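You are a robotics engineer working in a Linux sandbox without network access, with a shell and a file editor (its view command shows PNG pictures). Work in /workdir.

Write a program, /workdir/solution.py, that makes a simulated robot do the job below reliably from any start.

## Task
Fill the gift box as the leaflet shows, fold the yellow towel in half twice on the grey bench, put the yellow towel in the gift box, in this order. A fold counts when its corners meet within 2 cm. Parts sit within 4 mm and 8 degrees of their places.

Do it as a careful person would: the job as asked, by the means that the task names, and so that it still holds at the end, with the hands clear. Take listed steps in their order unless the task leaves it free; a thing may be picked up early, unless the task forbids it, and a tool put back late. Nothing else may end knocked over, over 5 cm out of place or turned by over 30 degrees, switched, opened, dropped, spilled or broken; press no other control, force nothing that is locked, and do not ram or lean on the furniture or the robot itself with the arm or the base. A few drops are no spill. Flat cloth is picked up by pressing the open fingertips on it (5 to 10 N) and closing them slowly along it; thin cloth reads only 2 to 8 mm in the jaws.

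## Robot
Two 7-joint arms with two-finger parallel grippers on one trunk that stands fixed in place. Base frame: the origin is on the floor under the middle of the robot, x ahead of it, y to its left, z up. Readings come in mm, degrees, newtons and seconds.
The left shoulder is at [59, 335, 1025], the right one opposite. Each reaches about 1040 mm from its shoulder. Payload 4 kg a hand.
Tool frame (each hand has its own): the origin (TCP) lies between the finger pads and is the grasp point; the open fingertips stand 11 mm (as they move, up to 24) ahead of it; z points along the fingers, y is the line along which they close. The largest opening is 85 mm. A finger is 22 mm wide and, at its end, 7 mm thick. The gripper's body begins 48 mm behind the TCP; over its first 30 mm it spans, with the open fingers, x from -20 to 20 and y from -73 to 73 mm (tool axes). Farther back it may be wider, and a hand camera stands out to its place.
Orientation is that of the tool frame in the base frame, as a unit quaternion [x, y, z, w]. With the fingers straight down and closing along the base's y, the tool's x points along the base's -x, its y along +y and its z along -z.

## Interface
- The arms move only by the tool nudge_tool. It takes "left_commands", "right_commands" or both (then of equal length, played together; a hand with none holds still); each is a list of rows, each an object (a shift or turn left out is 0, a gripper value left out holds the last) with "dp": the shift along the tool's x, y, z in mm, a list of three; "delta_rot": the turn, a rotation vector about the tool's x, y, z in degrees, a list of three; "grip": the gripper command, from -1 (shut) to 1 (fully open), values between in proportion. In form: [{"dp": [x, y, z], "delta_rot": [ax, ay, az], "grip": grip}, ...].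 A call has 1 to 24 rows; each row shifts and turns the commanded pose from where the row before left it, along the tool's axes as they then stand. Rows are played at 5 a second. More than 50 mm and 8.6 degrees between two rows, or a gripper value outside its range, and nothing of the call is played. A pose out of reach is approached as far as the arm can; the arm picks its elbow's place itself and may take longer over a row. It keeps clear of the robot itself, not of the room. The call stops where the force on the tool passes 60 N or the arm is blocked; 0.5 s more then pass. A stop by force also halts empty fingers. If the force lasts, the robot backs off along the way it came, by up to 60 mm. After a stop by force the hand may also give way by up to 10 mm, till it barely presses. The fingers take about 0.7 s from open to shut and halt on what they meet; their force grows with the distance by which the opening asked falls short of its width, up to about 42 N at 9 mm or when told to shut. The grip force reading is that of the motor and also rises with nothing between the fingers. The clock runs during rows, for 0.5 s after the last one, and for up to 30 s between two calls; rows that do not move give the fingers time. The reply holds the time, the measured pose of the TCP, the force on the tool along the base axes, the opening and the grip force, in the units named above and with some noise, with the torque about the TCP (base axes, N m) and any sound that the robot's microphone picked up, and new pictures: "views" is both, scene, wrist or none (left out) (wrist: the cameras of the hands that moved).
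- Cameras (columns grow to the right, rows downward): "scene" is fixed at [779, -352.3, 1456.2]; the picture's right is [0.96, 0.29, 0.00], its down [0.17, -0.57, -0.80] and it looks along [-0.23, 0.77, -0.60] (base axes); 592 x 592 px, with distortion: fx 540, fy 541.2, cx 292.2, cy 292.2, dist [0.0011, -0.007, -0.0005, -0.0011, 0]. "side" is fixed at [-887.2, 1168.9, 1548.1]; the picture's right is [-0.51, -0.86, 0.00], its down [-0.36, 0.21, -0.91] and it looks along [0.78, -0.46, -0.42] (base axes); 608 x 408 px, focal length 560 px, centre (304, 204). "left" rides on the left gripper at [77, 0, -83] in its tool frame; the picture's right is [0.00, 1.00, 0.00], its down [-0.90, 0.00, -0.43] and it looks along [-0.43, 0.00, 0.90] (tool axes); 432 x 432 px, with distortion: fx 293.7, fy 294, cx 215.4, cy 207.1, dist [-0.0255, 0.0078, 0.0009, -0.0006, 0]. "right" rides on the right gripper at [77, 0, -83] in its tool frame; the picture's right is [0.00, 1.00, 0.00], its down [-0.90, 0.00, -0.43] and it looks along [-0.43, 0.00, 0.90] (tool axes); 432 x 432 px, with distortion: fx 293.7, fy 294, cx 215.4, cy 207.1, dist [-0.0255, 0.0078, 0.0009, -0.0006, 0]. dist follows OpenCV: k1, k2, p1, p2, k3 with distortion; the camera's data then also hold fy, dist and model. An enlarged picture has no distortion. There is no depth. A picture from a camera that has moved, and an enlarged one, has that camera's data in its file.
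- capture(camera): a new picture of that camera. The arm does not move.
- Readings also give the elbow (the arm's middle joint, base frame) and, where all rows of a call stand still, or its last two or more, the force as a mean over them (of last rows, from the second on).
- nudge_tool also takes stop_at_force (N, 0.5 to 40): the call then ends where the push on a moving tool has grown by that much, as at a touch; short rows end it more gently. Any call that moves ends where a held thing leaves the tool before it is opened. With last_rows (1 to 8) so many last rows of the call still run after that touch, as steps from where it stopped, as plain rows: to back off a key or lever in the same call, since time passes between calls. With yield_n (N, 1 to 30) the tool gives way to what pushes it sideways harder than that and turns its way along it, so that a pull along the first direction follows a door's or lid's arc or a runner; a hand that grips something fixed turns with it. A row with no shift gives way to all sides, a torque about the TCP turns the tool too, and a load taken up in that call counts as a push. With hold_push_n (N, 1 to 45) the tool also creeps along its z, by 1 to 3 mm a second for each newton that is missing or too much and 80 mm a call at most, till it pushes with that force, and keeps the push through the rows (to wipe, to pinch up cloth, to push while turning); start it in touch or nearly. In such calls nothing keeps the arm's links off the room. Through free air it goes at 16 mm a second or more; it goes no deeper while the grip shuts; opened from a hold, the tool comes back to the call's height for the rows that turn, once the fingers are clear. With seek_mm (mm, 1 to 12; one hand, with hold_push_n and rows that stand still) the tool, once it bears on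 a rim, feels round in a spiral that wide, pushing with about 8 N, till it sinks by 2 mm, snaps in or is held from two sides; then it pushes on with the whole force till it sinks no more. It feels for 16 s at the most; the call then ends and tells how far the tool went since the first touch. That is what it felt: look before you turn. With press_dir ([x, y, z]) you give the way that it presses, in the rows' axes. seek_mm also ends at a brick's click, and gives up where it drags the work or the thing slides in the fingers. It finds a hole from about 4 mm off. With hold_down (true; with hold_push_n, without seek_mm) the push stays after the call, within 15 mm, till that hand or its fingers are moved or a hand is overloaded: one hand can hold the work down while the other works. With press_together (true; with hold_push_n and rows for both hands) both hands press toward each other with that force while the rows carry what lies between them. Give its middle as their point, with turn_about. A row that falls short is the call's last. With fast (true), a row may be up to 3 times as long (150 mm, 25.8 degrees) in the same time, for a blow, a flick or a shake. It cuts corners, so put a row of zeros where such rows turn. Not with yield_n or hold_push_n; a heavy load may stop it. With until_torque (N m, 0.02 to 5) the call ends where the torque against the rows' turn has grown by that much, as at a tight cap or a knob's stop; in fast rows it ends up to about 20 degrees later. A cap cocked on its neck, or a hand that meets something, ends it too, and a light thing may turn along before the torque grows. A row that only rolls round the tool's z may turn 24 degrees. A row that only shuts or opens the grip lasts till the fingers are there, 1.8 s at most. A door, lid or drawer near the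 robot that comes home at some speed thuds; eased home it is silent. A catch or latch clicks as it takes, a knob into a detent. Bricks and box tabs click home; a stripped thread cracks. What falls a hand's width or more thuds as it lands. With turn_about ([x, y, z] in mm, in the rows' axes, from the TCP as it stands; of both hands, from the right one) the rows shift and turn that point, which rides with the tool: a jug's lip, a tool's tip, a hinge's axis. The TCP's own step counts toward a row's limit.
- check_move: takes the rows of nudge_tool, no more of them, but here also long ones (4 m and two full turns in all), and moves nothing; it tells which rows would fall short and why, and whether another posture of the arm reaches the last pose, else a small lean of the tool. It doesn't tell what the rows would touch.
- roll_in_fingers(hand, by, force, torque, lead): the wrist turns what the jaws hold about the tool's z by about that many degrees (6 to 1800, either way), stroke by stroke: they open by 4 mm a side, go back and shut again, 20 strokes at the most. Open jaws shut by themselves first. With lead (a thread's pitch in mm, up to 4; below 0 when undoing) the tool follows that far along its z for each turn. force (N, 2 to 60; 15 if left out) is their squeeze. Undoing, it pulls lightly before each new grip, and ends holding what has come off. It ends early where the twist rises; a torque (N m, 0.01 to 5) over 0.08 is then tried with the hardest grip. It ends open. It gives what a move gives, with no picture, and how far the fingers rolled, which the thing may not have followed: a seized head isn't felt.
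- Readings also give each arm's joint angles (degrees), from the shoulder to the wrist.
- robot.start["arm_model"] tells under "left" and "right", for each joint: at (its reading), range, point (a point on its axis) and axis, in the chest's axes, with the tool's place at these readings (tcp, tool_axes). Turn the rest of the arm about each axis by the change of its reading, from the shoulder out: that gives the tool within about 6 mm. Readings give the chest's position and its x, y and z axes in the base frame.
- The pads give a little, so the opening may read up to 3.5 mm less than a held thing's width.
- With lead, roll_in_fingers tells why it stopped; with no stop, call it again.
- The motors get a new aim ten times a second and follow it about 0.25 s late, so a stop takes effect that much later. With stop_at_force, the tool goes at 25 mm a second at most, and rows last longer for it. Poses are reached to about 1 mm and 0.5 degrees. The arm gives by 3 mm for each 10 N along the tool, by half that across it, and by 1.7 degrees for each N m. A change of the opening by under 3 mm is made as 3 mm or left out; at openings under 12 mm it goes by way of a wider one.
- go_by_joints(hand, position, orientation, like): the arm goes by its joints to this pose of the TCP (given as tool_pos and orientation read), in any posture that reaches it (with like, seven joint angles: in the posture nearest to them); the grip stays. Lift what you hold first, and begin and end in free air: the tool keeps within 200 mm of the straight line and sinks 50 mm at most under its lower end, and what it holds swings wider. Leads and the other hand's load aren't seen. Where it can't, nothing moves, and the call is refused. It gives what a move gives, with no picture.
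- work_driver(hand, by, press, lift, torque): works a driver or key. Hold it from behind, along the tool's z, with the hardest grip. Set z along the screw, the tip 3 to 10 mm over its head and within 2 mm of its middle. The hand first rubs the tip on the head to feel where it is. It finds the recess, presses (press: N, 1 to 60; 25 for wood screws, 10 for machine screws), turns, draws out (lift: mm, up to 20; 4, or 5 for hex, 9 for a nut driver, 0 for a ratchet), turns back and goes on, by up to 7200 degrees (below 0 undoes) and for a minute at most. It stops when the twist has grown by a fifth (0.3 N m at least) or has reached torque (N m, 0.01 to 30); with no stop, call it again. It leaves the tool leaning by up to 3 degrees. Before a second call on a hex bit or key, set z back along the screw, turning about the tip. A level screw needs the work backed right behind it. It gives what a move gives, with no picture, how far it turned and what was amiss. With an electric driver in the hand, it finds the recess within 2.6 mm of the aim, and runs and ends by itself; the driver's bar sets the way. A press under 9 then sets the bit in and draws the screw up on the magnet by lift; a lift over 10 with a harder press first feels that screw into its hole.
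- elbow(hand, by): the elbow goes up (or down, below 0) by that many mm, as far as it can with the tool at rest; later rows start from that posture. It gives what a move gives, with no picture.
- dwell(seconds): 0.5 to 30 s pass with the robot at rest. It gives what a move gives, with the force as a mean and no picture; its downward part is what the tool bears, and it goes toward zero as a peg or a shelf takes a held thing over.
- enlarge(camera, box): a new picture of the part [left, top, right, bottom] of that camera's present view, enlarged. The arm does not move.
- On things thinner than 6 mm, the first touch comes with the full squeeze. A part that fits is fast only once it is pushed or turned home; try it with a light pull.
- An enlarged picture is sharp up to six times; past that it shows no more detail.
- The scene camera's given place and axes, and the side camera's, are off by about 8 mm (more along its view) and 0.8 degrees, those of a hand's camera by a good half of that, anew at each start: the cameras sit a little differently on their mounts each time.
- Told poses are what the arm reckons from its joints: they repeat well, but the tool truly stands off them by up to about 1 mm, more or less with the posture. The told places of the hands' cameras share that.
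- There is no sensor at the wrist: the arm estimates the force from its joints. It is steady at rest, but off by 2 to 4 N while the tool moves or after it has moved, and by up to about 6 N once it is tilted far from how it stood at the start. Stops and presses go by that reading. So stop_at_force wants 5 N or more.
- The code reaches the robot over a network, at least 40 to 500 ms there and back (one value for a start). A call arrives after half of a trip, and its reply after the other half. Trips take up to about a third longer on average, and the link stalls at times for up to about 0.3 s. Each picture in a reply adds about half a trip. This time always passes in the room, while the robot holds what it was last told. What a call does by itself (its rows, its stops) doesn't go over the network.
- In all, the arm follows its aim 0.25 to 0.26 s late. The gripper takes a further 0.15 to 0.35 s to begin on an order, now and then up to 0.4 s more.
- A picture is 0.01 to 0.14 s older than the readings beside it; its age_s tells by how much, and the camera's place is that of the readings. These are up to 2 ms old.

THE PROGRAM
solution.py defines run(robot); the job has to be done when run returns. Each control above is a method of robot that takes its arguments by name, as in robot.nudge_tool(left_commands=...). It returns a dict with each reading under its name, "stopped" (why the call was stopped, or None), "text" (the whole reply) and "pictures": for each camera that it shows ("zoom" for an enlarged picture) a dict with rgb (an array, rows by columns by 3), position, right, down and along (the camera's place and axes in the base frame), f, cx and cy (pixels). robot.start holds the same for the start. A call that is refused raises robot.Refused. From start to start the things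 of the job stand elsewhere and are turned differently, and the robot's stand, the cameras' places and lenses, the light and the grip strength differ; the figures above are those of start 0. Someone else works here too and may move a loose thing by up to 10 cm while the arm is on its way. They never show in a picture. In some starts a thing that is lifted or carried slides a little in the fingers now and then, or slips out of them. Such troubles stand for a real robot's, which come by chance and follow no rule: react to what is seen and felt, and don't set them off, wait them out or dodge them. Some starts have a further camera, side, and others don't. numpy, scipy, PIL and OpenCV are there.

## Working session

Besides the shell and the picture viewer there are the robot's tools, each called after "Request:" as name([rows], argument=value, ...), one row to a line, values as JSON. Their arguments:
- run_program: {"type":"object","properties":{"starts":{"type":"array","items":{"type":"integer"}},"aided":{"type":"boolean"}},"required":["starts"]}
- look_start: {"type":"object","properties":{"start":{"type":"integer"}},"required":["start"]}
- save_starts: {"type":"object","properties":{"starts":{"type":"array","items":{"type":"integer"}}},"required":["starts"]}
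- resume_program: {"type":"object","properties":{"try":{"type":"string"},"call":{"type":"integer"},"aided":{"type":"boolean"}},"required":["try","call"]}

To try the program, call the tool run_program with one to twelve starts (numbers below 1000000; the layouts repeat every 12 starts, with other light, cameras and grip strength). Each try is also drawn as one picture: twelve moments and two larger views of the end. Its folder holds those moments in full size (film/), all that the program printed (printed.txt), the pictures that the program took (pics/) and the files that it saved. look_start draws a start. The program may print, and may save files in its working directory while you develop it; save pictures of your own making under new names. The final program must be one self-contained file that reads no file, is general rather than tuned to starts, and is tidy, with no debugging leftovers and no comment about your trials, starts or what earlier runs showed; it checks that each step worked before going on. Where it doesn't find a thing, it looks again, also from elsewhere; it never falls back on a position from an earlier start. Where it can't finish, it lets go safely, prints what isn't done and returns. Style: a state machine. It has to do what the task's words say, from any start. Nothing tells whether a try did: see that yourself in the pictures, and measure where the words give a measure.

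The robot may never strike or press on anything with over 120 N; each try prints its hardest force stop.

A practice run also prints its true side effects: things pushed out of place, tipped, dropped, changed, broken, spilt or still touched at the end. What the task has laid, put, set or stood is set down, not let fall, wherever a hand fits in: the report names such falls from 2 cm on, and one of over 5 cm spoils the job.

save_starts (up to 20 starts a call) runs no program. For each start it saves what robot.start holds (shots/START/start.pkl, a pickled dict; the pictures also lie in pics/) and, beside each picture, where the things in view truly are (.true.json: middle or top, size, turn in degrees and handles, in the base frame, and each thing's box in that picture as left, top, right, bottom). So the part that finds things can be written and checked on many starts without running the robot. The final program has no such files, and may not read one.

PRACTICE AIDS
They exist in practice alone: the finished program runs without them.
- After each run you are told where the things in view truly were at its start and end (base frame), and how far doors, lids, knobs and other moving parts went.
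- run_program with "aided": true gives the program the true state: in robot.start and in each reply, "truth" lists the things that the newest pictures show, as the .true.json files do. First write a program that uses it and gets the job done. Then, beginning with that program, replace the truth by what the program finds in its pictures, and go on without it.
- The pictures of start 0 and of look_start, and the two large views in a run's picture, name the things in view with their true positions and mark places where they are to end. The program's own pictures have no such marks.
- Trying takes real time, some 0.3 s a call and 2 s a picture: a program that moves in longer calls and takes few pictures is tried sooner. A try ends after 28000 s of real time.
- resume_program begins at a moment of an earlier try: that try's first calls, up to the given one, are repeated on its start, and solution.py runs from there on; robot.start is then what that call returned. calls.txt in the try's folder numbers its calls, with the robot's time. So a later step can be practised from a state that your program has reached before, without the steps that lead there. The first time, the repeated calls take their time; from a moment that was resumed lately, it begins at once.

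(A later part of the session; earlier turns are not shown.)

View /workdir/v/a.png

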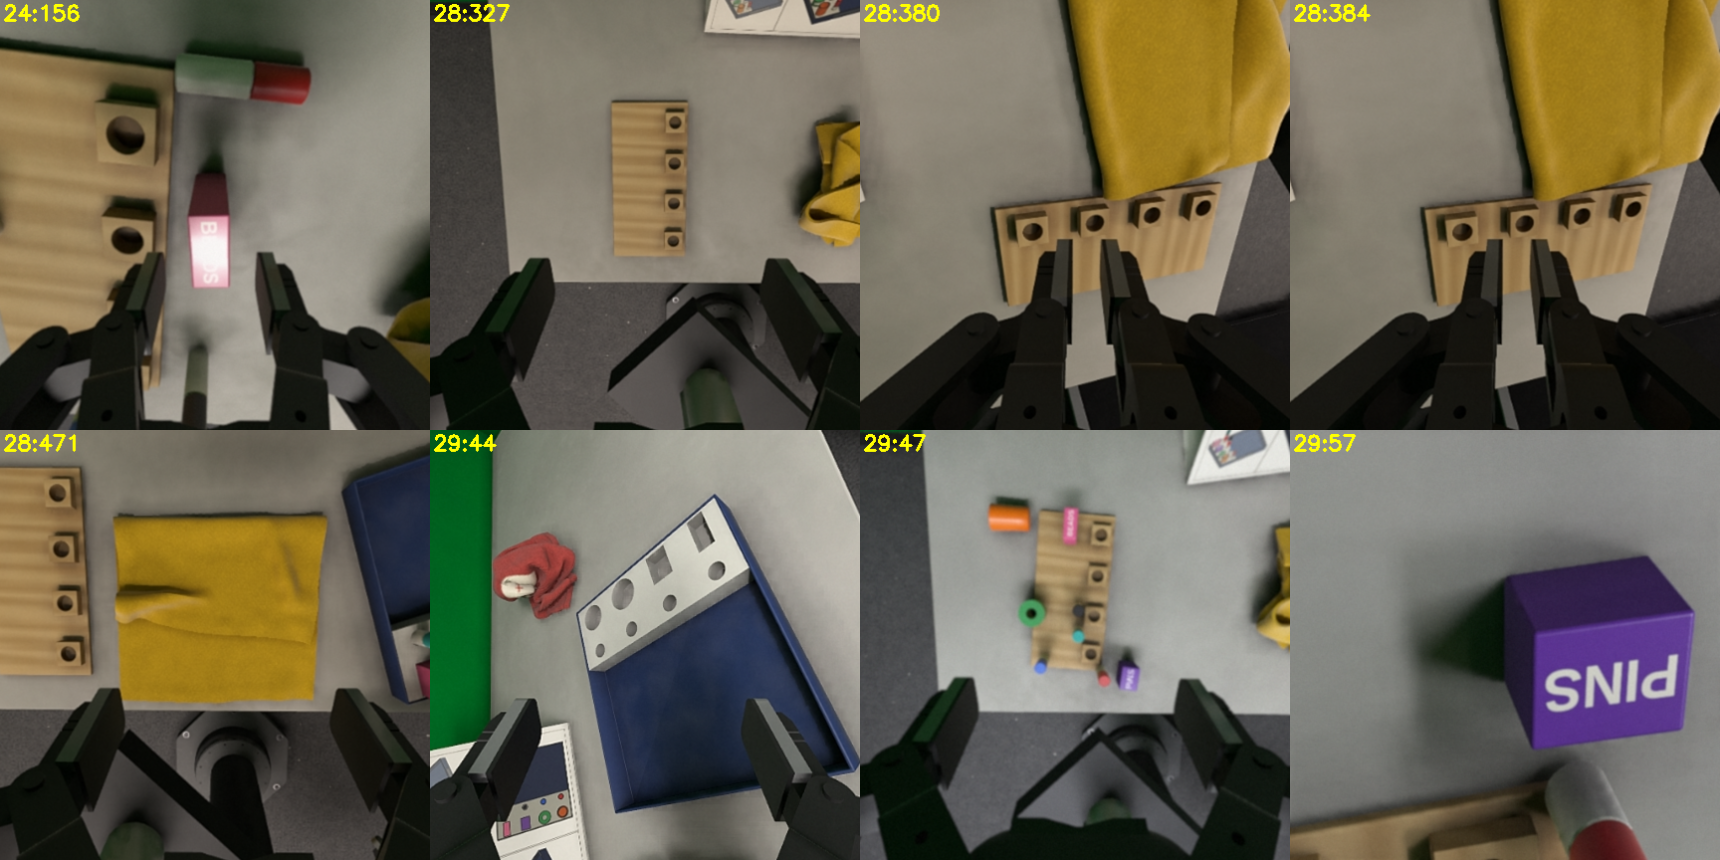

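```bash
cd /workdir; ls dev; wc -l dev/m_*.py; cat dev/mj; cat dev/m_cloth.py
```

```text
cc
cl
d_exp.py
d_lim.py
d_rec.py
e20.py
e21.py
e22.py
e23.py
e30.py
e31.py
e32.py
fake.py
fits030.pkl
fits030b.pkl
fits030c.pkl
lg
lib.py
lo
m_box.py
m_cloth.py
m_col.py
m_geo.py
m_hand.py
m_job.py
m_job1.py
m_kin.py
m_out.py
m_pack.py
m_part.py
m_plan.py
m_rig.py
mj
mk
mont.py
mounts029.pkl
mounts030.pkl
mx
pk
t_b.py
t_b2.py
t_c.py
t_c2.py
t_c3.py
t_cv.py
t_d.py
t_d2.py
t_drift.py
t_f.py
t_f2.py
t_fb.py
t_g.py
t_g2.py
t_h.py
t_h2.py
t_h3.py
t_hem.py
t_l.py
t_lay.py
t_m.py
t_m2.py
t_ne.py
t_p.py
t_q.py
t_q2.py
t_rc.py
t_s.py
t_s2.py
t_sw.py
t_tab.py
t_v.py
x1.py
x2.py
x_base.py
   119 dev/m_box.py
   354 dev/m_cloth.py
    79 dev/m_col.py
   108 dev/m_geo.py
    44 dev/m_hand.py
   237 dev/m_job.py
    92 dev/m_job1.py
   109 dev/m_kin.py
   136 dev/m_out.py
   314 dev/m_pack.py
   400 dev/m_part.py
   141 dev/m_plan.py
   240 dev/m_rig.py
  2373 total
#!/bin/sh
# dev build of the whole job; extra files (overrides) go after m_job.py
/workdir/dev/mk m_col.py m_out.py m_box.py m_part.py m_hand.py m_plan.py m_pack.py m_cloth.py m_job.py "$@"


# ---------------------------------------------------------------- handling the towel

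ALONG, AWAY = heading(0), heading(90)
PARKED = Pose([260.0, -230.0, 280.0], tool_down(100, 10))
# In the second fold the inner layers come out longer than the outer ones by this much. The first fold is
# laid askew, so that this excess is shared between the two ends of the hem.
INNER_EXCESS, SKEW = 23.0, 2.7


def fingertip(R):
    """The lowest edge of the shut fingertips, in the tool's frame."""
    return np.array([np.clip(-63 * R[2, 0], -11, 11), 0.0, 24.0])


def touching(arm, touch, R, about=None, span=708.0):
    """The pose with the fingertips at `touch`, leaned from R about the axis no more than the arm's reach demands."""
    about = np.cross(level(touch - arm.kin.shoulder), UP) if about is None else about
    for lean in sorted(range(-85, 86), key=abs):
        leaned = turn(about, lean) @ R
        pose = Pose(touch - leaned @ fingertip(leaned), leaned)
        if leaned[2, 2] < 0 and 258 < arm.kin.span(pose) < span:
            return pose
    raise Trouble(f"the {arm.name} hand cannot reach the towel")


class Pinch:
    """Where and how a hand takes up cloth: the pose at the touch, the opening, and its drift per mm of closing."""

    def __init__(self, pose, opening, drift=np.zeros(3), clear=20.0):
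        self.pose, self.opening, self.drift, self.clear = pose, opening, drift, clear

    @classmethod
    def at_corner(cls, arm, tip, camera_side, lean=0.0):
        R = tool_down(camera_side, lean)
        pose = touching(arm, at_height(tip.p + 16 * tip.inward, 0), R, R[:, 1], 712)
        return cls(pose, 48.0, R[:, 1] * np.clip(1.41 * R[:, 1] @ tip.inward, -1, 1) * 0.42, 22.0 if tip.flaw < 1 else 45.0)

    @classmethod
    def across(cls, arm, edge, inward, R, about, bite=38.0, drift=0.0, clear=20.0):
        """One finger comes down beside the edge, the other one `bite` inside it."""
        pose = touching(arm, at_height(edge + inward * (bite - 12) / 2, 0), R, about, 718)
        return cls(pose, bite + 12, inward * drift, clear)


class Cloth:
    """Both hands' work on the towel, in the free lane between the board and the box."""

    def __init__(self, rig, box, board, obstacles):
        self.rig, self.left, self.right, self.obstacles = rig, rig.left, rig.right, obstacles
        rim = resample(box.apply(Solid(BOX).corners()[:4]), 5.0)
        board_edge, box_edge = board.apply(Board.pieces[0][0].corners())[:, 0].max(), rim[rim[:, 1] < 270, 0].min(initial=320)
        self.bounds = board_edge, box_edge
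        self.lane = Pose([min(max(box_edge - 200, board_edge + 150, -10), box_edge - 165), 0.0, 0.0])
        self.missed = []
        note('LANE', self.lane.p[0], np.array(self.bounds))  #D

    def spot(self, x, y, z):
        return self.lane.apply([x, y, z])

    def grasp(self, arm):
        return arm.pose.apply(fingertip(arm.pose.R))

    def apart(self):
        return norm(self.grasp(self.left) - self.grasp(self.right))

    def holding(self, *arms):
        if any(arm.width < 1.3 for arm in arms):
            raise Trouble("the towel slipped from the fingers")

    def stand_by(self):
        """The right hand waits before the bench with the front of the lane in its camera's view."""
        pose = Pose(self.spot(175, -60, 170), tool_down(135, 38))
        if self.right.misses(pose):
            self.rig.travel(self.right, pose, opening=50.0)

    def survey(self, x=0.0, z=4.0):
        self.rig.travel(self.left, Pose(self.spot(x, 110, 300), tool_down(90, 18)), opening=85.0)
        return outline(self.rig.look("left"), z)

    def make_room(self):
        self.rig.travel(self.left, Pose(self.spot(-280, 130, 280), tool_down(90, 10)))

    def has_room(self, pinch):
        return clearance(pinch.pose.shifted(4 * UP).apply(hand_points(pinch.opening)), self.obstacles, 2.0) > 1

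    def pinch(self, pinches, push=7.0):
        """Presses the open fingertips on the cloth and closes them slowly along it."""
        rig = self.rig
        for arm, pinch in pinches.items():
            rig.travel(arm, pinch.pose.shifted((pinch.clear + 55) * UP), [pinch.pose], opening=pinch.opening)
        rig.go({arm: [pinch.pose.shifted(pinch.clear * UP)] for arm, pinch in pinches.items()})
        rows = {}
        for arm, pinch in pinches.items():
            rig.move({arm: [pinch.pose.backed(finger_reach(pinch.opening) - 24).shifted(-3 * UP)]}, speed=25, stop_at_force=5)
            openings = [*np.linspace(pinch.opening, 12, 7), 0.0]
            rows[f"{arm.name}_commands"] = [
                {"grip": grip_command(b), "dp": (pinch.pose.R.T @ pinch.drift * (a - max(b, 6)) + [0, 0, 0.01]).tolist()}
                for a, b in zip(openings, openings[1:])] + [{}] * 3
        rig.call("nudge_tool", **rows, hold_push_n=push)
        for arm in pinches:
            arm.opening = 0.0
            note('PINCH', arm.name, 'w', arm.width, self.grasp(arm).round(), 'lean', angle_between(arm.pose.R[:, 2], -UP), near_corner(rig, self.grasp(arm)), self.has_room(pinches[arm]))  #D
        self.missed = [self.grasp(arm) for arm in pinches if arm.width < 1.3] and self.missed + [self.grasp(arm) for arm in pinches]
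        self.holding(*pinches)

    def let_go(self, *arms):
        self.rig.grip(arms, 50.0)
        self.rig.move({arm: [arm.pose.backed(45).shifted(15 * UP), arm.pose.backed(70).shifted(60 * UP)] for arm in arms})

    def two_hands(self, frame, left_x, right_x, way, speed=180.0, facing=40.0):
        """Both hands carry the towel through (y, z, left lean, right lean), their cameras turned inward by `facing`."""
        ahead, axis = azimuth(frame.R[:, 1]), frame.R[:, 0]
        left = [touching(self.left, frame.apply([left_x, y, z]), tool_down(ahead - facing, lean, ahead), axis) for y, z, lean, _ in way]
        right = [touching(self.right, frame.apply([right_x, y, z]), tool_down(ahead + facing, lean, ahead), axis, 712) for y, z, _, lean in way]
        self.rig.go({self.left: left, self.right: right}, speed=speed)
        self.holding(self.left, self.right)

    def set_down(self):
        """Lowers whatever the hands hold into the lane and lets go."""
        held = [arm for arm in (self.left, self.right) if arm.opening == 0 and arm.width > 1.3]
        for arm in (self.left, self.right):
            if arm not in held and arm.pose.p[2] < 140:
                self.let_go(arm)
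        if self.right not in held:
            self.stand_by()
        if held:
            if self.left not in held:
                self.make_room()
            ways = {}
            for arm in held:
                x = 0 if len(held) == 1 else 90 if arm is self.right else -90
                tip = self.grasp(arm)
                high = max(tip[2], 60) if self.bounds[0] < tip[0] < self.bounds[1] else 420
                ways[arm] = [arm.pose.shifted((high - tip[2]) * UP),
                             *(touching(arm, self.spot(x, y, z), tool_down(90)) for y, z in ((100, high), (190, 45)))]
            self.rig.move(ways, speed=150.0)
            self.let_go(*held)

    # Opening out

    def free_tips(self, ring):
        return [t for t in tips(ring) if -10 < t.p[1] < 335 and t.angle < 150 and self.bounds[0] + 5 < t.p[0] < self.bounds[1] - 20]

    def tell(self, found):  #D
        held = self.grasp(self.right)  #D
        note('TIPS', ' '.join(f'({t.p[0]:.0f},{t.p[1]:.0f} f{t.flaw:.1f} d{norm(t.p - held):.0f} {near_corner(self.rig, t.p)})' for t in found))  #D

    def pinch_left(self, tip, low=20.0, high=160.0, lean=0.0):
        return Pinch.at_corner(self.left, tip, np.clip(wrap(azimuth(tip.inward) - 90) + 90, low, high), lean)

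    def pinch_right(self, tip):
        outward = azimuth(tip.p - self.right.kin.shoulder)
        return Pinch.at_corner(self.right, tip, outward + np.clip(wrap(azimuth(tip.inward) - outward), -2, 18))

    def pinch_top(self, ring):
        R = tool_down(90)
        return Pinch(touching(self.left, at_height(ring.mean(axis=0), 0), R, R[:, 1]), 42.0, clear=55.0)

    def best_tip(self, ring):
        """The pinch for the tip of the heap that looks most like a corner; None if the hand gets at none."""
        found = sorted(self.free_tips(ring), key=lambda t: t.flaw + 6 * sum(norm(level(t.p - p)) < 40 for p in self.missed))
        self.tell(found)  #D
        return next(filter(self.has_room, map(self.pinch_left, found)), None)

    def one_hand(self, way, speed=200.0):
        """The left hand carries the towel along the lane through (y, z)."""
        self.rig.go({self.left: [touching(self.left, self.spot(-15, y, z), tool_down(60, 8, 90)) for y, z in way]}, speed=speed)
        self.holding(self.left)

    def wipe_end(self, short):
        """The left hand draws the hanging towel over the bench's edge, so that its lowest corner trails; returns that tip."""
        self.rig.go({self.left: [self.left.pose.shifted(130 * UP)]})
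        self.one_hand([(130, 400), (60, 520)], 240.0)
        self.one_hand([(-70, 520), (-70, 170), (150, 130) if short else (200, 170)], 200.0)
        for stage in [(200, 170), (255, 200), (335, 200), None][0 if short else 1:]:
            ring = outline(self.rig.look("right"), 4.0)
            if ring[:, 1].min() > 12 or stage is None:
                break
            self.one_hand([stage], 160.0)
        found = [t for t in self.free_tips(ring) if t.p[1] < min(ring[:, 1].min() + 30, 185)]
        self.tell(found)  #D
        if not found:
            raise Trouble("no end of the towel lies free")
        return min(found, key=lambda t: t.p[1] + 5 * min(t.flaw, 4))

    def stretch(self):
        """Lifts the towel in both hands and draws them apart until it pulls; returns how far apart they are."""
        self.rig.go({arm: [arm.pose.shifted(60 * UP)] for arm in (self.left, self.right) if arm.pose.p[2] < 150})
        width = max(self.apart(), 190.0)
        self.two_hands(self.lane, 140 - width, 140, [(110, 300, 0, 40), (60, 440, 5, 38)])
        if width < 450:
            away = self.left.pose.shifted((455 - width) * -ALONG)
            why = self.rig.move({self.left: [away]}, speed=24.0, stop_at_force=5)
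            note('TAUT', width, self.apart(), why and why[:7], self.left.width, self.right.width, cs(self.rig))  #D
            if why:
                self.rig.move({self.left: [self.left.pose.shifted(8 * ALONG)]})
        self.holding(self.left, self.right)
        return self.apart()

    def lay_wide(self, width):
        """Wipes the stretched towel over the bench's edge, lays its hanging corners in front and frees the left hand."""
        depth = np.interp(width, [300, 455], [330, 215])
        self.two_hands(self.lane, 160 - width, 160, [(-65, 400, 0, 25), (-65, depth - 70, 0, 15),
                                                     (170, depth - 80, 0, 40), (235, depth - 145, 0, 45)], 170.0)
        self.rig.go({self.left: [touching(self.left, self.spot(max(180 - width, -170), 265, 55), tool_down(60))]}, speed=150.0)
        self.let_go(self.left)

    def next_corner(self):
        """The corner that shares a short hem with the one in the right hand, if it lies free."""
        held = self.grasp(self.right)
        found = [t for t in self.free_tips(self.survey(-20)) if t.p[1] < held[1] - 50]
        self.tell(found)  #D
        found = [t for t in found if 170 < norm(t.p - held) < SHORT + 5 and t.p[0] < held[0] - 70 and t.flaw < 2.5]
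        return min(found, key=lambda t: t.flaw, default=None)

    def lay_aside(self):
        self.rig.go({self.right: [touching(self.right, self.spot(120, 230, 45), tool_down(120))]})
        self.let_go(self.right)

    def lay_flat(self, width):
        """Wipes the towel, held by a short hem, over the bench's edge and lays it down with the other hem in front."""
        half = width / 2
        self.two_hands(self.lane, -half, half, [(-60, 440, 15, 35), (-60, 290, 10, 25), (90, 255, 15, 35), (235, 215, 20, 55),
                                                (270, 155, 20, 62), (230, 135, 15, 55), (185, 85, 5, 45), (170, 35, 0, 42)], 150.0)
        self.let_go(self.left, self.right)

    def slide_forward(self, a, b):
        """The left hand's fingertips press on the towel and draw its hem, from a to b, to the front of the lane."""
        arm, middle = self.left, (a + b) / 2
        pose = touching(arm, at_height(middle + 35 * AWAY, 0), tool_down(90))
        self.rig.travel(arm, pose.shifted(60 * UP), [pose], opening=20.0)
        self.rig.go({arm: [pose.shifted(35 * UP)]})
        self.rig.move({arm: [pose.shifted(-3 * UP)]}, speed=25.0, stop_at_force=5)
        self.rig.move({arm: [arm.pose.shifted(self.spot(-middle[0], 24 - b[1], 0))]}, speed=50.0, hold_push_n=4)
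        self.rig.move({arm: [arm.pose.shifted(70 * UP)]})

    # Folding

    def take_hem(self, a, b):
        """Takes the near hem by its ends a and b."""
        along = unit(level(b - a))
        inward = np.cross(UP, along)
        ahead = azimuth(inward)
        self.pinch({self.left: Pinch.across(self.left, a + 14 * along, inward, tool_down(ahead - 90, 2, ahead), inward),
                    self.right: Pinch.across(self.right, b - 14 * along, inward, tool_down(ahead + 90, 2, ahead), along)})
        note('TOOK', a, b, cs(self.rig))  #D
        half = self.apart() / 2
        self.two_hands(self.lane, -half, half, [(50, 50, 0, 10), (50, 200, 0, 30)], 200.0, 90.0)
        return half

    def lay_half(self, half):
        """Wipes the hanging towel over the bench's edge and lays its lower half flat; returns the frame of its hem, or None."""
        self.two_hands(self.lane, -half, half, [(50, 330, 10, 35), (10, 400, 15, 35)], 200.0, 90.0)
        self.two_hands(self.lane, -half, half, [(-60, 400, 15, 25), (-60, 270, 10, 15), (90, 235, 10, 35), (255, 228, 5, 60)], 150.0, 90.0)
        self.two_hands(self.lane, -half, half, [(272, 180, -15, 62)], 100.0, 90.0)
        hem = self.lower_hem(Pose(self.spot(0, 40, 0)), 50.0)
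        return hem if hem and abs(azimuth(hem.R[:, 0])) < 7 and hem.p[1] > 12 else None

    def corner_near(self, arm, spot, leeway):
        found = [t for t in tips(outline(self.rig.look(arm.name), 4.0)) if norm(level(t.p - spot)) < leeway and t.flaw < 3]
        note('CORNER', arm.name, [(t.p[:2].round(1).tolist(), round(float(t.flaw), 1), t.runs, near_corner(self.rig, t.p)) for t in found])  #D
        return min(found, key=lambda t: t.flaw, default=None)

    def lower_hem(self, expected, leeway, both=False):
        """The frame at the middle of the hem that lies on the bench, from its corners as the hands' cameras see them."""
        ends = expected.apply([[-SHORT / 2, 0, 0], [SHORT / 2, 0, 0]])
        left = self.corner_near(self.left, ends[0], leeway)
        right = both and self.corner_near(self.right, ends[1], leeway)
        if right:
            ends = np.array([left.p if left else ends[0], right.p])
            return Pose(level(ends.mean(axis=0)), turn(UP, azimuth(ends[1] - ends[0])))
        if left:
            along = expected.R[:, 0] if both else left.squareness()
            return Pose(level(left.p + along * SHORT / 2), turn(UP, azimuth(along)))
        return None

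    def fold_down(self, half, hem):
        """Lays the hem in the hands on the one on the bench, which it looks at again on the way."""
        for i, way in enumerate(([(190, 160, -15, 55), (160, 135, -10, 45), (120, 100, 0, 35)], [(75, 55, 0, 25)], [(45, 32, 0, 20)], [(27, 22, 0, 15)])):
            if i:
                hem = self.lower_hem(hem, 25.0, both=i > 1) or hem
            note('HEM', hem.apply([[-140, 0, 0], [140, 0, 0]])[:, :2], cs(self.rig))  #D
            self.two_hands(hem * Pose([0, LONG / 2, 0], turn(UP, -SKEW)) * Pose([0, 2 - LONG / 2, 0]), -half, half, way, 110.0, 90.0)
        note('LOW', self.grasp(self.left).round(), self.grasp(self.right).round(), cs(self.rig))  #D
        self.slip_out([self.left, self.right], hem.R @ [0, -20, 12], 50.0)
        note('GAP1', gaps(self.rig, 1))  #D

    def slip_out(self, arms, shift, opening):
        """Opens the fingers while they move off the cloth's edge, and lifts them."""
        self.rig.move({arm: [arm.pose.shifted(shift * [0.4, 0.4, 0.25]), arm.pose.shifted(shift)] for arm in arms}, speed=40.0, opening=opening)
        self.rig.move({arm: [arm.pose.shifted(40 * UP), arm.pose.shifted(40 * UP).backed(55)] for arm in arms})

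    def fold_again(self, ring):
        """Takes the right edge of the folded towel in both hands and lays it on the left one."""
        left, right, frame = self.left, self.right, Oblong(ring).frame
        near_left, near_right, far_right = (bounding_corner(ring, frame, ways) for ways in ((-1, -1), (1, -1), (1, 1)))
        way, side = unit(near_left - near_right), unit(far_right - near_right)
        middle, inward = (near_right + near_left - INNER_EXCESS / 2 * way) / 2, np.cross(UP, side)
        edges, shy = {left: far_right - 24 * side, right: near_right + 14 * side}, np.clip(-0.2 * (near_left[0] + 140), 0, 10)

        def axes(tilt, lean):
            return turn(-inward, lean) @ tool_down(azimuth(side), tilt, azimuth(inward))

        def path(arm, turns, span):
            r = (middle - edges[arm]) @ way
            arc = [(45, 25), (80, 70), (r, r - 38), (r + 45, 72), (2 * r - 39, 36)]
            return [touching(arm, edges[arm] + d * way + z * UP, axes(*pair), inward, span) for (d, z), pair in zip(arc, turns)]

        note('EDGES', near_left, near_right, far_right, cs(self.rig))  #D
        self.pinch({left: Pinch.across(left, edges[left], inward, axes(7, 0), inward, drift=0.5),
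                    right: Pinch.across(right, edges[right], inward, axes(7, 20), inward, drift=0.5)})
        note('TOOK', cs(self.rig))  #D
        self.rig.go({left: path(left, [(5, 0)] + [(0, 0)] * 4, 708),
                     right: path(right, [(5, 25), (0, 30), (5, 33), (10 + shy, 32), (15 + shy, 30)], 716)}, speed=100.0)
        self.holding(left, right)
        note('LOW', self.grasp(self.left).round(), self.grasp(self.right).round(), cs(self.rig))  #D
        self.slip_out([left, right], 45 * way + 5 * UP, 55.0)
        note('GAP2', gaps(self.rig, 2))  #D

    def carry(self, stack, bay):
        """Takes the folded towel by its open end and lays it along the box's bay, given as the frame of its floor."""
        arm, width = self.left, stack.size[0]
        inward, grip = stack.frame.R[:, 1], 0.45 * width
        ahead = azimuth(inward)
        self.pinch({arm: Pinch.across(arm, stack.frame.apply([grip, 0, 0]), inward, tool_down(ahead - 90, 16, ahead), inward,
                                      bite=48.0, drift=0.5, clear=32.0)}, push=8.0)
        skew, start = 90 - angle_between(arm.pose.R[:, 0], UP), self.grasp(arm)
        self.rig.go({arm: [touching(arm, start + z * UP + d * inward, turn(inward, -skew) @ tool_down(ahead - 90, tilt, ahead), inward)
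                           for d, z, tilt in ((15, 45, 10), (70, 150, 5), (120, 260, 0), (120, 320, 0))]}, speed=110.0)
        self.holding(arm)
        note('LIFTED', arm.width, skew, cs(self.rig))  #D
        if bay.R[:, 1] @ (bay.p - arm.kin.shoulder) < 0:
            bay = Pose(bay.p, bay.R @ turn(UP, 180))
        ahead = azimuth(bay.R[:, 1])
        way = [touching(arm, bay.apply([grip - width / 2, y, z]), tool_down(ahead - 90, tilt, ahead), span=716)
               for y, z, tilt in ((95, 325, 0), (105, 185, 0), (70, 150, 0), (5, 100, 0), (-35, 62, 3), (-52, 32, 5))]
        self.rig.travel(arm, way[0], way[1:])
        self.holding(arm)
        self.rig.go({arm: way[1:2]}, speed=110.0)  #D
        note('OVER', angle_between(arm.pose.R[:, 2], -UP), cs(self.rig)); self.rig.look('left'); self.rig.look_at('scene', bay.p + 80 * UP, 220)  #D
        self.rig.go({arm: way[1:4]}, speed=110.0); self.rig.look('left'); way = way[3:]  #D
        self.rig.go({arm: way[1:]}, speed=110.0)
        self.slip_out([arm], bay.R @ [0, -18, 14], 58.0)
        note('GAP3', gaps(self.rig, 2), bay.local(corners(self.rig)).round() if corners(self.rig) is not None else '')  #D
        return bay

    def inspect(self, arm, frame, ways=(-1, -1)):  #D
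        for side, tilt in ((azimuth(frame.R @ [*ways, 0]), 25), (azimuth(frame.R[:, 1]), -25)):  #D
            try:  #D
                self.rig.travel(arm, viewpoint(arm, frame.p + 10 * UP, side, tilt, 250)); self.rig.look(arm.name); self.rig.look_at(arm.name, frame.p + 10 * UP, 55)  #D
                note('INSPECT', arm.name, frame.p, azimuth(frame.R[:, 0]), ways)  #D
            except Trouble as e: note('NOINSPECT', e)  #D
```

```bash
cd /workdir; cat dev/m_job.py dev/m_out.py
```

```text
# ---------------------------------------------------------------- the job

MOST_STEPS, MOST_SETBACKS = 260, 36
ONCE_FOLDED, TWICE_FOLDED = np.array([283.0, 208.0]), np.array([146.0, 209.0])


class Job:
    """The state machine. Each state does one step, checks it, and returns the next state."""

    def __init__(self, robot):
        self.rig = Rig(robot, BENCH)
        self.packing, self.cloth = Packing(self.rig), None
        self.plan = self.ring = self.hem = self.bay = None
        self.rounds = self.spreads = self.folds = 0
        self.towel_in = False

    def run(self):
        state, setbacks = self.prepare, []
        for _ in range(MOST_STEPS):
            note('STATE', state.__name__)  #D
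            try:
                state = state()
            except Exception as trouble:
                note('TROUBLE', state.__name__, trouble if isinstance(trouble, Trouble) else traceback.format_exc())  #D
                setbacks.append(trouble)
                state = self.recovery(state)
            if state is None or len(setbacks) > MOST_SETBACKS:
                break
        if state:
            self.let_go()
            print(f"Stopped. Not done: {'; '.join(self.undone()) or 'the last check'}. Last setback: {(setbacks or ['none'])[-1]}.")
        else:
            print("Done: the parts are in their places, and the towel lies folded twice in the box.")

    def undone(self):
        left = [f"the {part.title} is not in its place" for part in PARTS if part not in self.packing.seated]
        return left + ["the towel is not folded twice"] * (self.folds < 2) + ["the towel is not in the box"] * (not self.towel_in)

    def recovery(self, state):
        """The state that follows a setback in this one."""
        if state in (self.prepare, self.prepare_right):
            return self.prepare
        if self.packing.held:
            return {self.put_in: self.aim_again, self.put_down: self.lower_here}.get(state, self.put_down)
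        return self.free_hands if self.cloth else self.look_again

    def let_go(self):
        """Sets down what the hands hold, and lifts them clear."""
        for step in (self.put_down, self.lower_here, self.free_hands, self.packing.back_off):
            if self.packing.held or step not in (self.put_down, self.lower_here):
                    step()

    # Filling the box

    def prepare(self):
        self.rig.travel(self.rig.right, RIGHT_PARKED)
        self.packing.find_box()
        self.packing.box = self.packing.calibrate(self.rig.left)
        return self.prepare_right

    def prepare_right(self):
        self.packing.see_board()
        self.packing.calibrate(self.rig.right)
        self.rig.travel(self.rig.right, RIGHT_PARKED)
        return self.choose

    def look_again(self):
        self.packing.back_off()
        self.packing.take_stock()
        return self.choose

    def choose(self):
        packing = self.packing
        part = packing.next_part()
        if part is None:
            return self.check_parts
        if part not in packing.loose:
            packing.take_stock()
            return self.choose
        self.plan = packing.plan(part)
        return self.take

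    def take(self):
        part, move, into_pocket = self.plan
        self.packing.take(part, move)
        return self.put_in if into_pocket else self.set_aside

    def put_in(self):
        self.packing.insert(self.plan[1].put, 0.6)
        return self.choose

    def aim_again(self):
        """Finds the box anew with the part in the hand, and tries its pocket once more."""
        packing = self.packing
        packing.back_off()
        packing.find_box()
        reach = packing.way_to(alike(packing.part, packing.box * seat(packing.part)))
        if reach is None:
            return self.put_down
        packing.insert(reach, 0.28)
        return self.choose

    def set_aside(self):
        self.packing.set_aside(self.plan[1].put)
        return self.choose

    def put_down(self):
        self.packing.back_off()
        self.packing.put_down()
        return self.choose

    def lower_here(self):
        self.packing.lower_here()
        return self.choose

    def check_parts(self):
        self.packing.check_box()
        if self.packing.next_part():
            return self.choose
        return None if self.towel_in else self.find_lane

    # Opening the towel out

    def find_lane(self):
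        packing = self.packing
        packing.take_stock()
        packing.heap = []
        self.cloth = Cloth(self.rig, packing.box, packing.board, packing.obstacles())
        return self.look_at_towel

    def free_hands(self):
        self.folds = 0
        self.cloth.set_down()
        return self.look_at_towel

    def look_at_towel(self):
        self.cloth.stand_by()
        self.ring = self.cloth.survey()
        self.hem = near_hem(self.ring)
        note('NEAR', self.hem and np.array(self.hem), cs(self.rig))  #D
        if self.hem is None:
            return self.take_ends
        return self.fold_once if self.hem[1][1] < 42 else self.slide_forward

    def take_ends(self):
        """The left hand lifts the towel by a tip, and the right one takes the end that hangs lowest."""
        cloth = self.cloth
        self.rounds, self.spreads, self.folds = self.rounds + 1, 0, 0
        pinch = cloth.best_tip(self.ring) if self.rounds % 5 and len(cloth.missed) < 3 else None
        cloth.pinch({cloth.left: pinch or cloth.pinch_top(self.ring)})
        cloth.pinch({cloth.right: cloth.pinch_right(cloth.wipe_end(short=pinch is None))})
        return self.spread

    def spread(self):
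        """Stretches the towel; lays it flat if it hangs by a short hem, else the left hand goes on to the next corner."""
        cloth = self.cloth
        width = cloth.stretch()
        if width < SHORT + 5 and self.spreads:
            cloth.lay_flat(width)
            return self.look_at_towel
        cloth.lay_wide(width)
        self.spreads += 1
        tip = cloth.next_corner() if self.spreads < 3 else None
        if tip is None:
            cloth.lay_aside()
            return self.look_at_towel
        cloth.pinch({cloth.left: cloth.pinch_left(tip, 140, 150, -15)})
        return self.spread

    def slide_forward(self):
        self.cloth.slide_forward(*self.hem)
        return self.look_at_towel

    # Folding it and putting it in

    def fold_once(self):
        half = self.cloth.take_hem(*self.hem)
        hem = self.cloth.lay_half(half) or self.cloth.lay_half(half)
        if hem is None:
            raise Trouble("the towel's lower half does not lie flat")
        self.cloth.fold_down(half, hem)
        return self.check_once

    def check_once(self):
        self.cloth.stand_by()
        self.ring = self.cloth.survey(z=7.0)
        sheet = Oblong(self.ring)
        if not sheet.measures(ONCE_FOLDED):
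            return self.take_ends
        self.cloth.inspect(self.rig.left, Pose(bounding_corner(self.ring, sheet.frame, (-1, -1)), sheet.frame.R)); self.cloth.make_room()  #D
        self.cloth.inspect(self.rig.right, Pose(bounding_corner(self.ring, sheet.frame, (1, -1)), sheet.frame.R), (1, -1)); self.cloth.stand_by()  #D
        self.folds = 1
        return self.fold_twice

    def fold_twice(self):
        self.cloth.fold_again(self.ring)
        return self.check_twice

    def check_twice(self):
        self.rig.travel(self.rig.right, PARKED)
        self.packing.find_box()
        self.ring = self.cloth.survey(-70, 14.0)
        stack = Oblong(self.ring)
        if not stack.measures(TWICE_FOLDED):
            self.cloth.stand_by()
            return self.take_ends
        self.cloth.inspect(self.rig.left, stack.frame)  #D
        self.folds = 2
        return self.put_towel_in

    def put_towel_in(self):
        self.bay = self.cloth.carry(Oblong(self.ring), self.packing.box * BAY)
        return self.check_towel

    def check_towel(self):
        view = self.packing.find_box()
        self.ring = outline(view, 18.0)
        inside = (np.abs((self.packing.box * BAY).local(self.ring)[:, :2]) < BAY_SIZE / 2 + 6).all()
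        stack = Oblong(self.bay.local(self.ring))
        note('INSIDE', inside, np.abs((self.packing.box * BAY).local(self.ring)[:, :2]).max(axis=0))  #D
        self.towel_in = stack.measures(TWICE_FOLDED) and inside
        self.cloth.inspect(self.rig.left, Pose(self.bay.apply(at_height(stack.frame.p, 0)), self.bay.R @ stack.frame.R)); self.towel_in = True  #D
        if not self.towel_in:
            return self.take_out
        self.cloth = None
        return self.check_parts

    def take_out(self):
        self.cloth.pinch({self.rig.left: self.cloth.pinch_top(self.ring)})
        return self.free_hands


def run(robot):
    Job(robot).run()


# ---------------------------------------------------------------- seeing the towel

SHORT, LONG = 280.0, 420.0


def towel_mask(view):
    r, g, b = np.moveaxis(balanced(view), 2, 0)
    depth, hue = (g - b) / (g + 15), (g - b) / np.maximum(r - b, 1.0)
    sure = (depth > 0.5) & (hue > 0.55) & (hue < 1.4)
    likely = sure | ((depth > 0.2) & (hue > 0.68) & (hue < 1.4))
    likely |= (depth > 0.17) & (hue > 0.55) & (hue < 1.4) & (ndimage.distance_transform_edt(~ndimage.binary_opening(likely)) < 6)
    labels, n = ndimage.label(cv2.morphologyEx(likely.astype(np.uint8), cv2.MORPH_OPEN, np.ones((3, 3))))
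    votes = np.bincount(labels[sure & (labels > 0)], minlength=2)
    if votes.max() < 60:
        raise Trouble("the towel is not in view")
    return ndimage.binary_fill_holes(labels == votes.argmax())


def contour(mask):
    return max(cv2.findContours(mask.astype(np.uint8), cv2.RETR_EXTERNAL, cv2.CHAIN_APPROX_NONE)[0], key=len)[:, 0].astype(float)


def resample(points, step):
    closed = np.vstack([points, points[:1]])
    s = np.concatenate([[0], np.cumsum(np.linalg.norm(np.diff(closed, axis=0), axis=1))])
    t = np.arange(0, s[-1], step)
    return np.column_stack([np.interp(t, s, closed[:, i]) for i in range(points.shape[1])])


def outline(view, z):
    points = view.on_level(ndimage.gaussian_filter1d(contour(towel_mask(view)), 1.2, axis=0, mode="wrap"), z)
    if cv2.contourArea(points[:, :2].astype(np.float32), oriented=True) < 0:
        points = points[::-1]
    return resample(points, 2.0)


class Tip:
    """A convex corner of an outline, with the two edges that leave it."""

    def __init__(self, ring, i):
        self.edges, self.runs, self.paths, middles, self.bend = [], [], [], [], 0.0
        for way in (1, -1):
            path = ring[(i + way * np.arange(min(170, len(ring) // 2))) % len(ring)]
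            near = path[3:17]
            d = np.linalg.svd(near - near.mean(axis=0))[2][0]
            d = d * np.sign(d @ (near[-1] - near[0]))
            self.bend = max(self.bend, np.abs((near - near.mean(axis=0)) @ np.cross(UP, d)).max())
            n = 17
            while n < len(path):
                chord = unit(path[n] - path[3])
                if np.abs((path[3:n] - path[3]) @ np.cross(UP, chord)).max() > 2.0 + 0.05 * n:
                    break
                n += 1
            self.edges.append(d), self.runs.append(2.0 * max(n - 3, 10)), self.paths.append(path), middles.append(near.mean(axis=0))
        self.angle = angle_between(*self.edges)
        t = np.linalg.lstsq(np.column_stack([self.edges[0], -self.edges[1]]), middles[1] - middles[0], rcond=None)[0]
        self.p = middles[0] + t[0] * self.edges[0]
        self.blunt = norm(self.p - ring[i])
        if self.blunt > 5:
            self.p = ring[i]
        self.inward = unit(unit(self.paths[0][14] - self.p) + unit(self.paths[1][14] - self.p))
        self.flaw = abs(self.angle - 90) / 12 + max(0, self.blunt - 2.5) / 2 + max(0, self.bend - 0.8) / 1.0

    def squareness(self):
        """The way the first edge runs, if the corner is square: from the straight parts of both edges."""
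        ways = []
        for path, run, square in zip(self.paths, self.runs, (0, -90)):
            line = path[4:int(min(run, 130) / 2)]
            way = np.linalg.svd(line - line.mean(axis=0))[2][0]
            ways.append(heading(azimuth(way * (way @ (line[-1] - line[0]))) + square) * len(line) ** 3)
        return unit(sum(ways))


def tips(ring):
    ahead, behind = unit(np.roll(ring, -8, axis=0) - ring), unit(ring - np.roll(ring, 8, axis=0))
    bend = np.degrees(np.arctan2(np.cross(behind, ahead)[:, 2], (behind * ahead).sum(axis=1)))
    peaks = np.flatnonzero((bend == ndimage.maximum_filter1d(bend, 13, mode="wrap")) & (bend > 45))
    return [Tip(ring, i) for i in peaks]


def near_end(ring):
    """The tips at the left and the right end of the side of the outline that faces the robot."""
    front = [t for t in tips(ring) if t.p[1] < ring[:, 1].min() + 110]
    if not front:
        return None, None
    return min(front, key=lambda t: 0.7 * t.p[1] + t.p[0]), min(front, key=lambda t: 0.7 * t.p[1] - t.p[0])


def near_hem(ring):
    """The ends of a whole short hem that lies flat and faces the robot, or None."""
    a, b = near_end(ring)
    if a is None or not SHORT - 20 < norm(b.p - a.p) < SHORT + 25:
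        return None
    hem = Pose(a.p, turn(UP, azimuth(b.p - a.p)))
    x, y, _ = hem.local(ring).T
    front = (x > 20) & (x < SHORT - 20) & (y < 50)
    sides = [(y > 15) & (y < 80) & (np.abs(x - end) < 60) for end in (0, SHORT)]
    if min(side.sum() for side in sides) < 15 or np.ptp(y[front]) > 14 or max(np.ptp(x[side]) for side in sides) > 20:
        return None
    slope, start = np.polyfit(x[front], y[front], 1)
    ends = [np.median(x[side & (y < 45)]) for side in sides]
    return [hem.apply([end, start + slope * end, 0]) for end in ends] if abs(ends[1] - ends[0] - SHORT) < 14 else None


class Oblong:
    """The rectangle that fits an outline: its frame at the near left corner, its size, and how well it is filled."""

    def __init__(self, ring):
        flat = ring[:, :2].astype(np.float32)
        R = turn(UP, (cv2.minAreaRect(flat)[2] + 45) % 90 - 45)
        for _ in range(2):
            local = ring @ R
            low, high = local.min(axis=0), local.max(axis=0)
            inner = (local > low + 0.12 * (high - low)) & (local < high - 0.12 * (high - low))
            lower = local < (low + high) / 2
            sides = [[local[inner[:, 1 - i] & (lower[:, i] == first)] for first in (True, False)] for i in (0, 1)]
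            slopes = [np.polyfit(side[:, 1 - i], side[:, i], 1)[0] * (1 if i else -1) for i in (0, 1) for side in sides[i]]
            R, fitted = R @ turn(UP, math.degrees(np.median(slopes))), R
        low, high = ([np.median(sides[i][k][:, i]) for i in (0, 1)] for k in (0, 1))
        self.frame, self.size = Pose(fitted @ [*low, 0.0], fitted), np.subtract(high, low)
        self.overall = np.ptp(local[:, :2], axis=0)
        self.fill = cv2.contourArea(flat) / self.overall.prod()

    def measures(self, size):
        """Whether it is a neat stack of this size."""
        note('OBLONG', self.frame.p, azimuth(self.frame.R[:, 0]), self.size, self.overall, f'{self.fill:.3f}')  #D
        return np.abs(self.size - size).max() < 10 and (self.overall - size).max() < 22 and self.fill > 0.88


def bounding_corner(ring, frame, ways):
    """The corner of the box round the outline's layers, at the end that these signs of the frame's x and y point to."""
    local = (frame.local(ring) * [*ways, 1])[:, :2]
    near = local[np.abs(local - local[local.sum(axis=1).argmax()]).max(axis=1) < 32]
    return frame.apply([*(np.percentile(near, 92, axis=0) * ways), 0.0])
```

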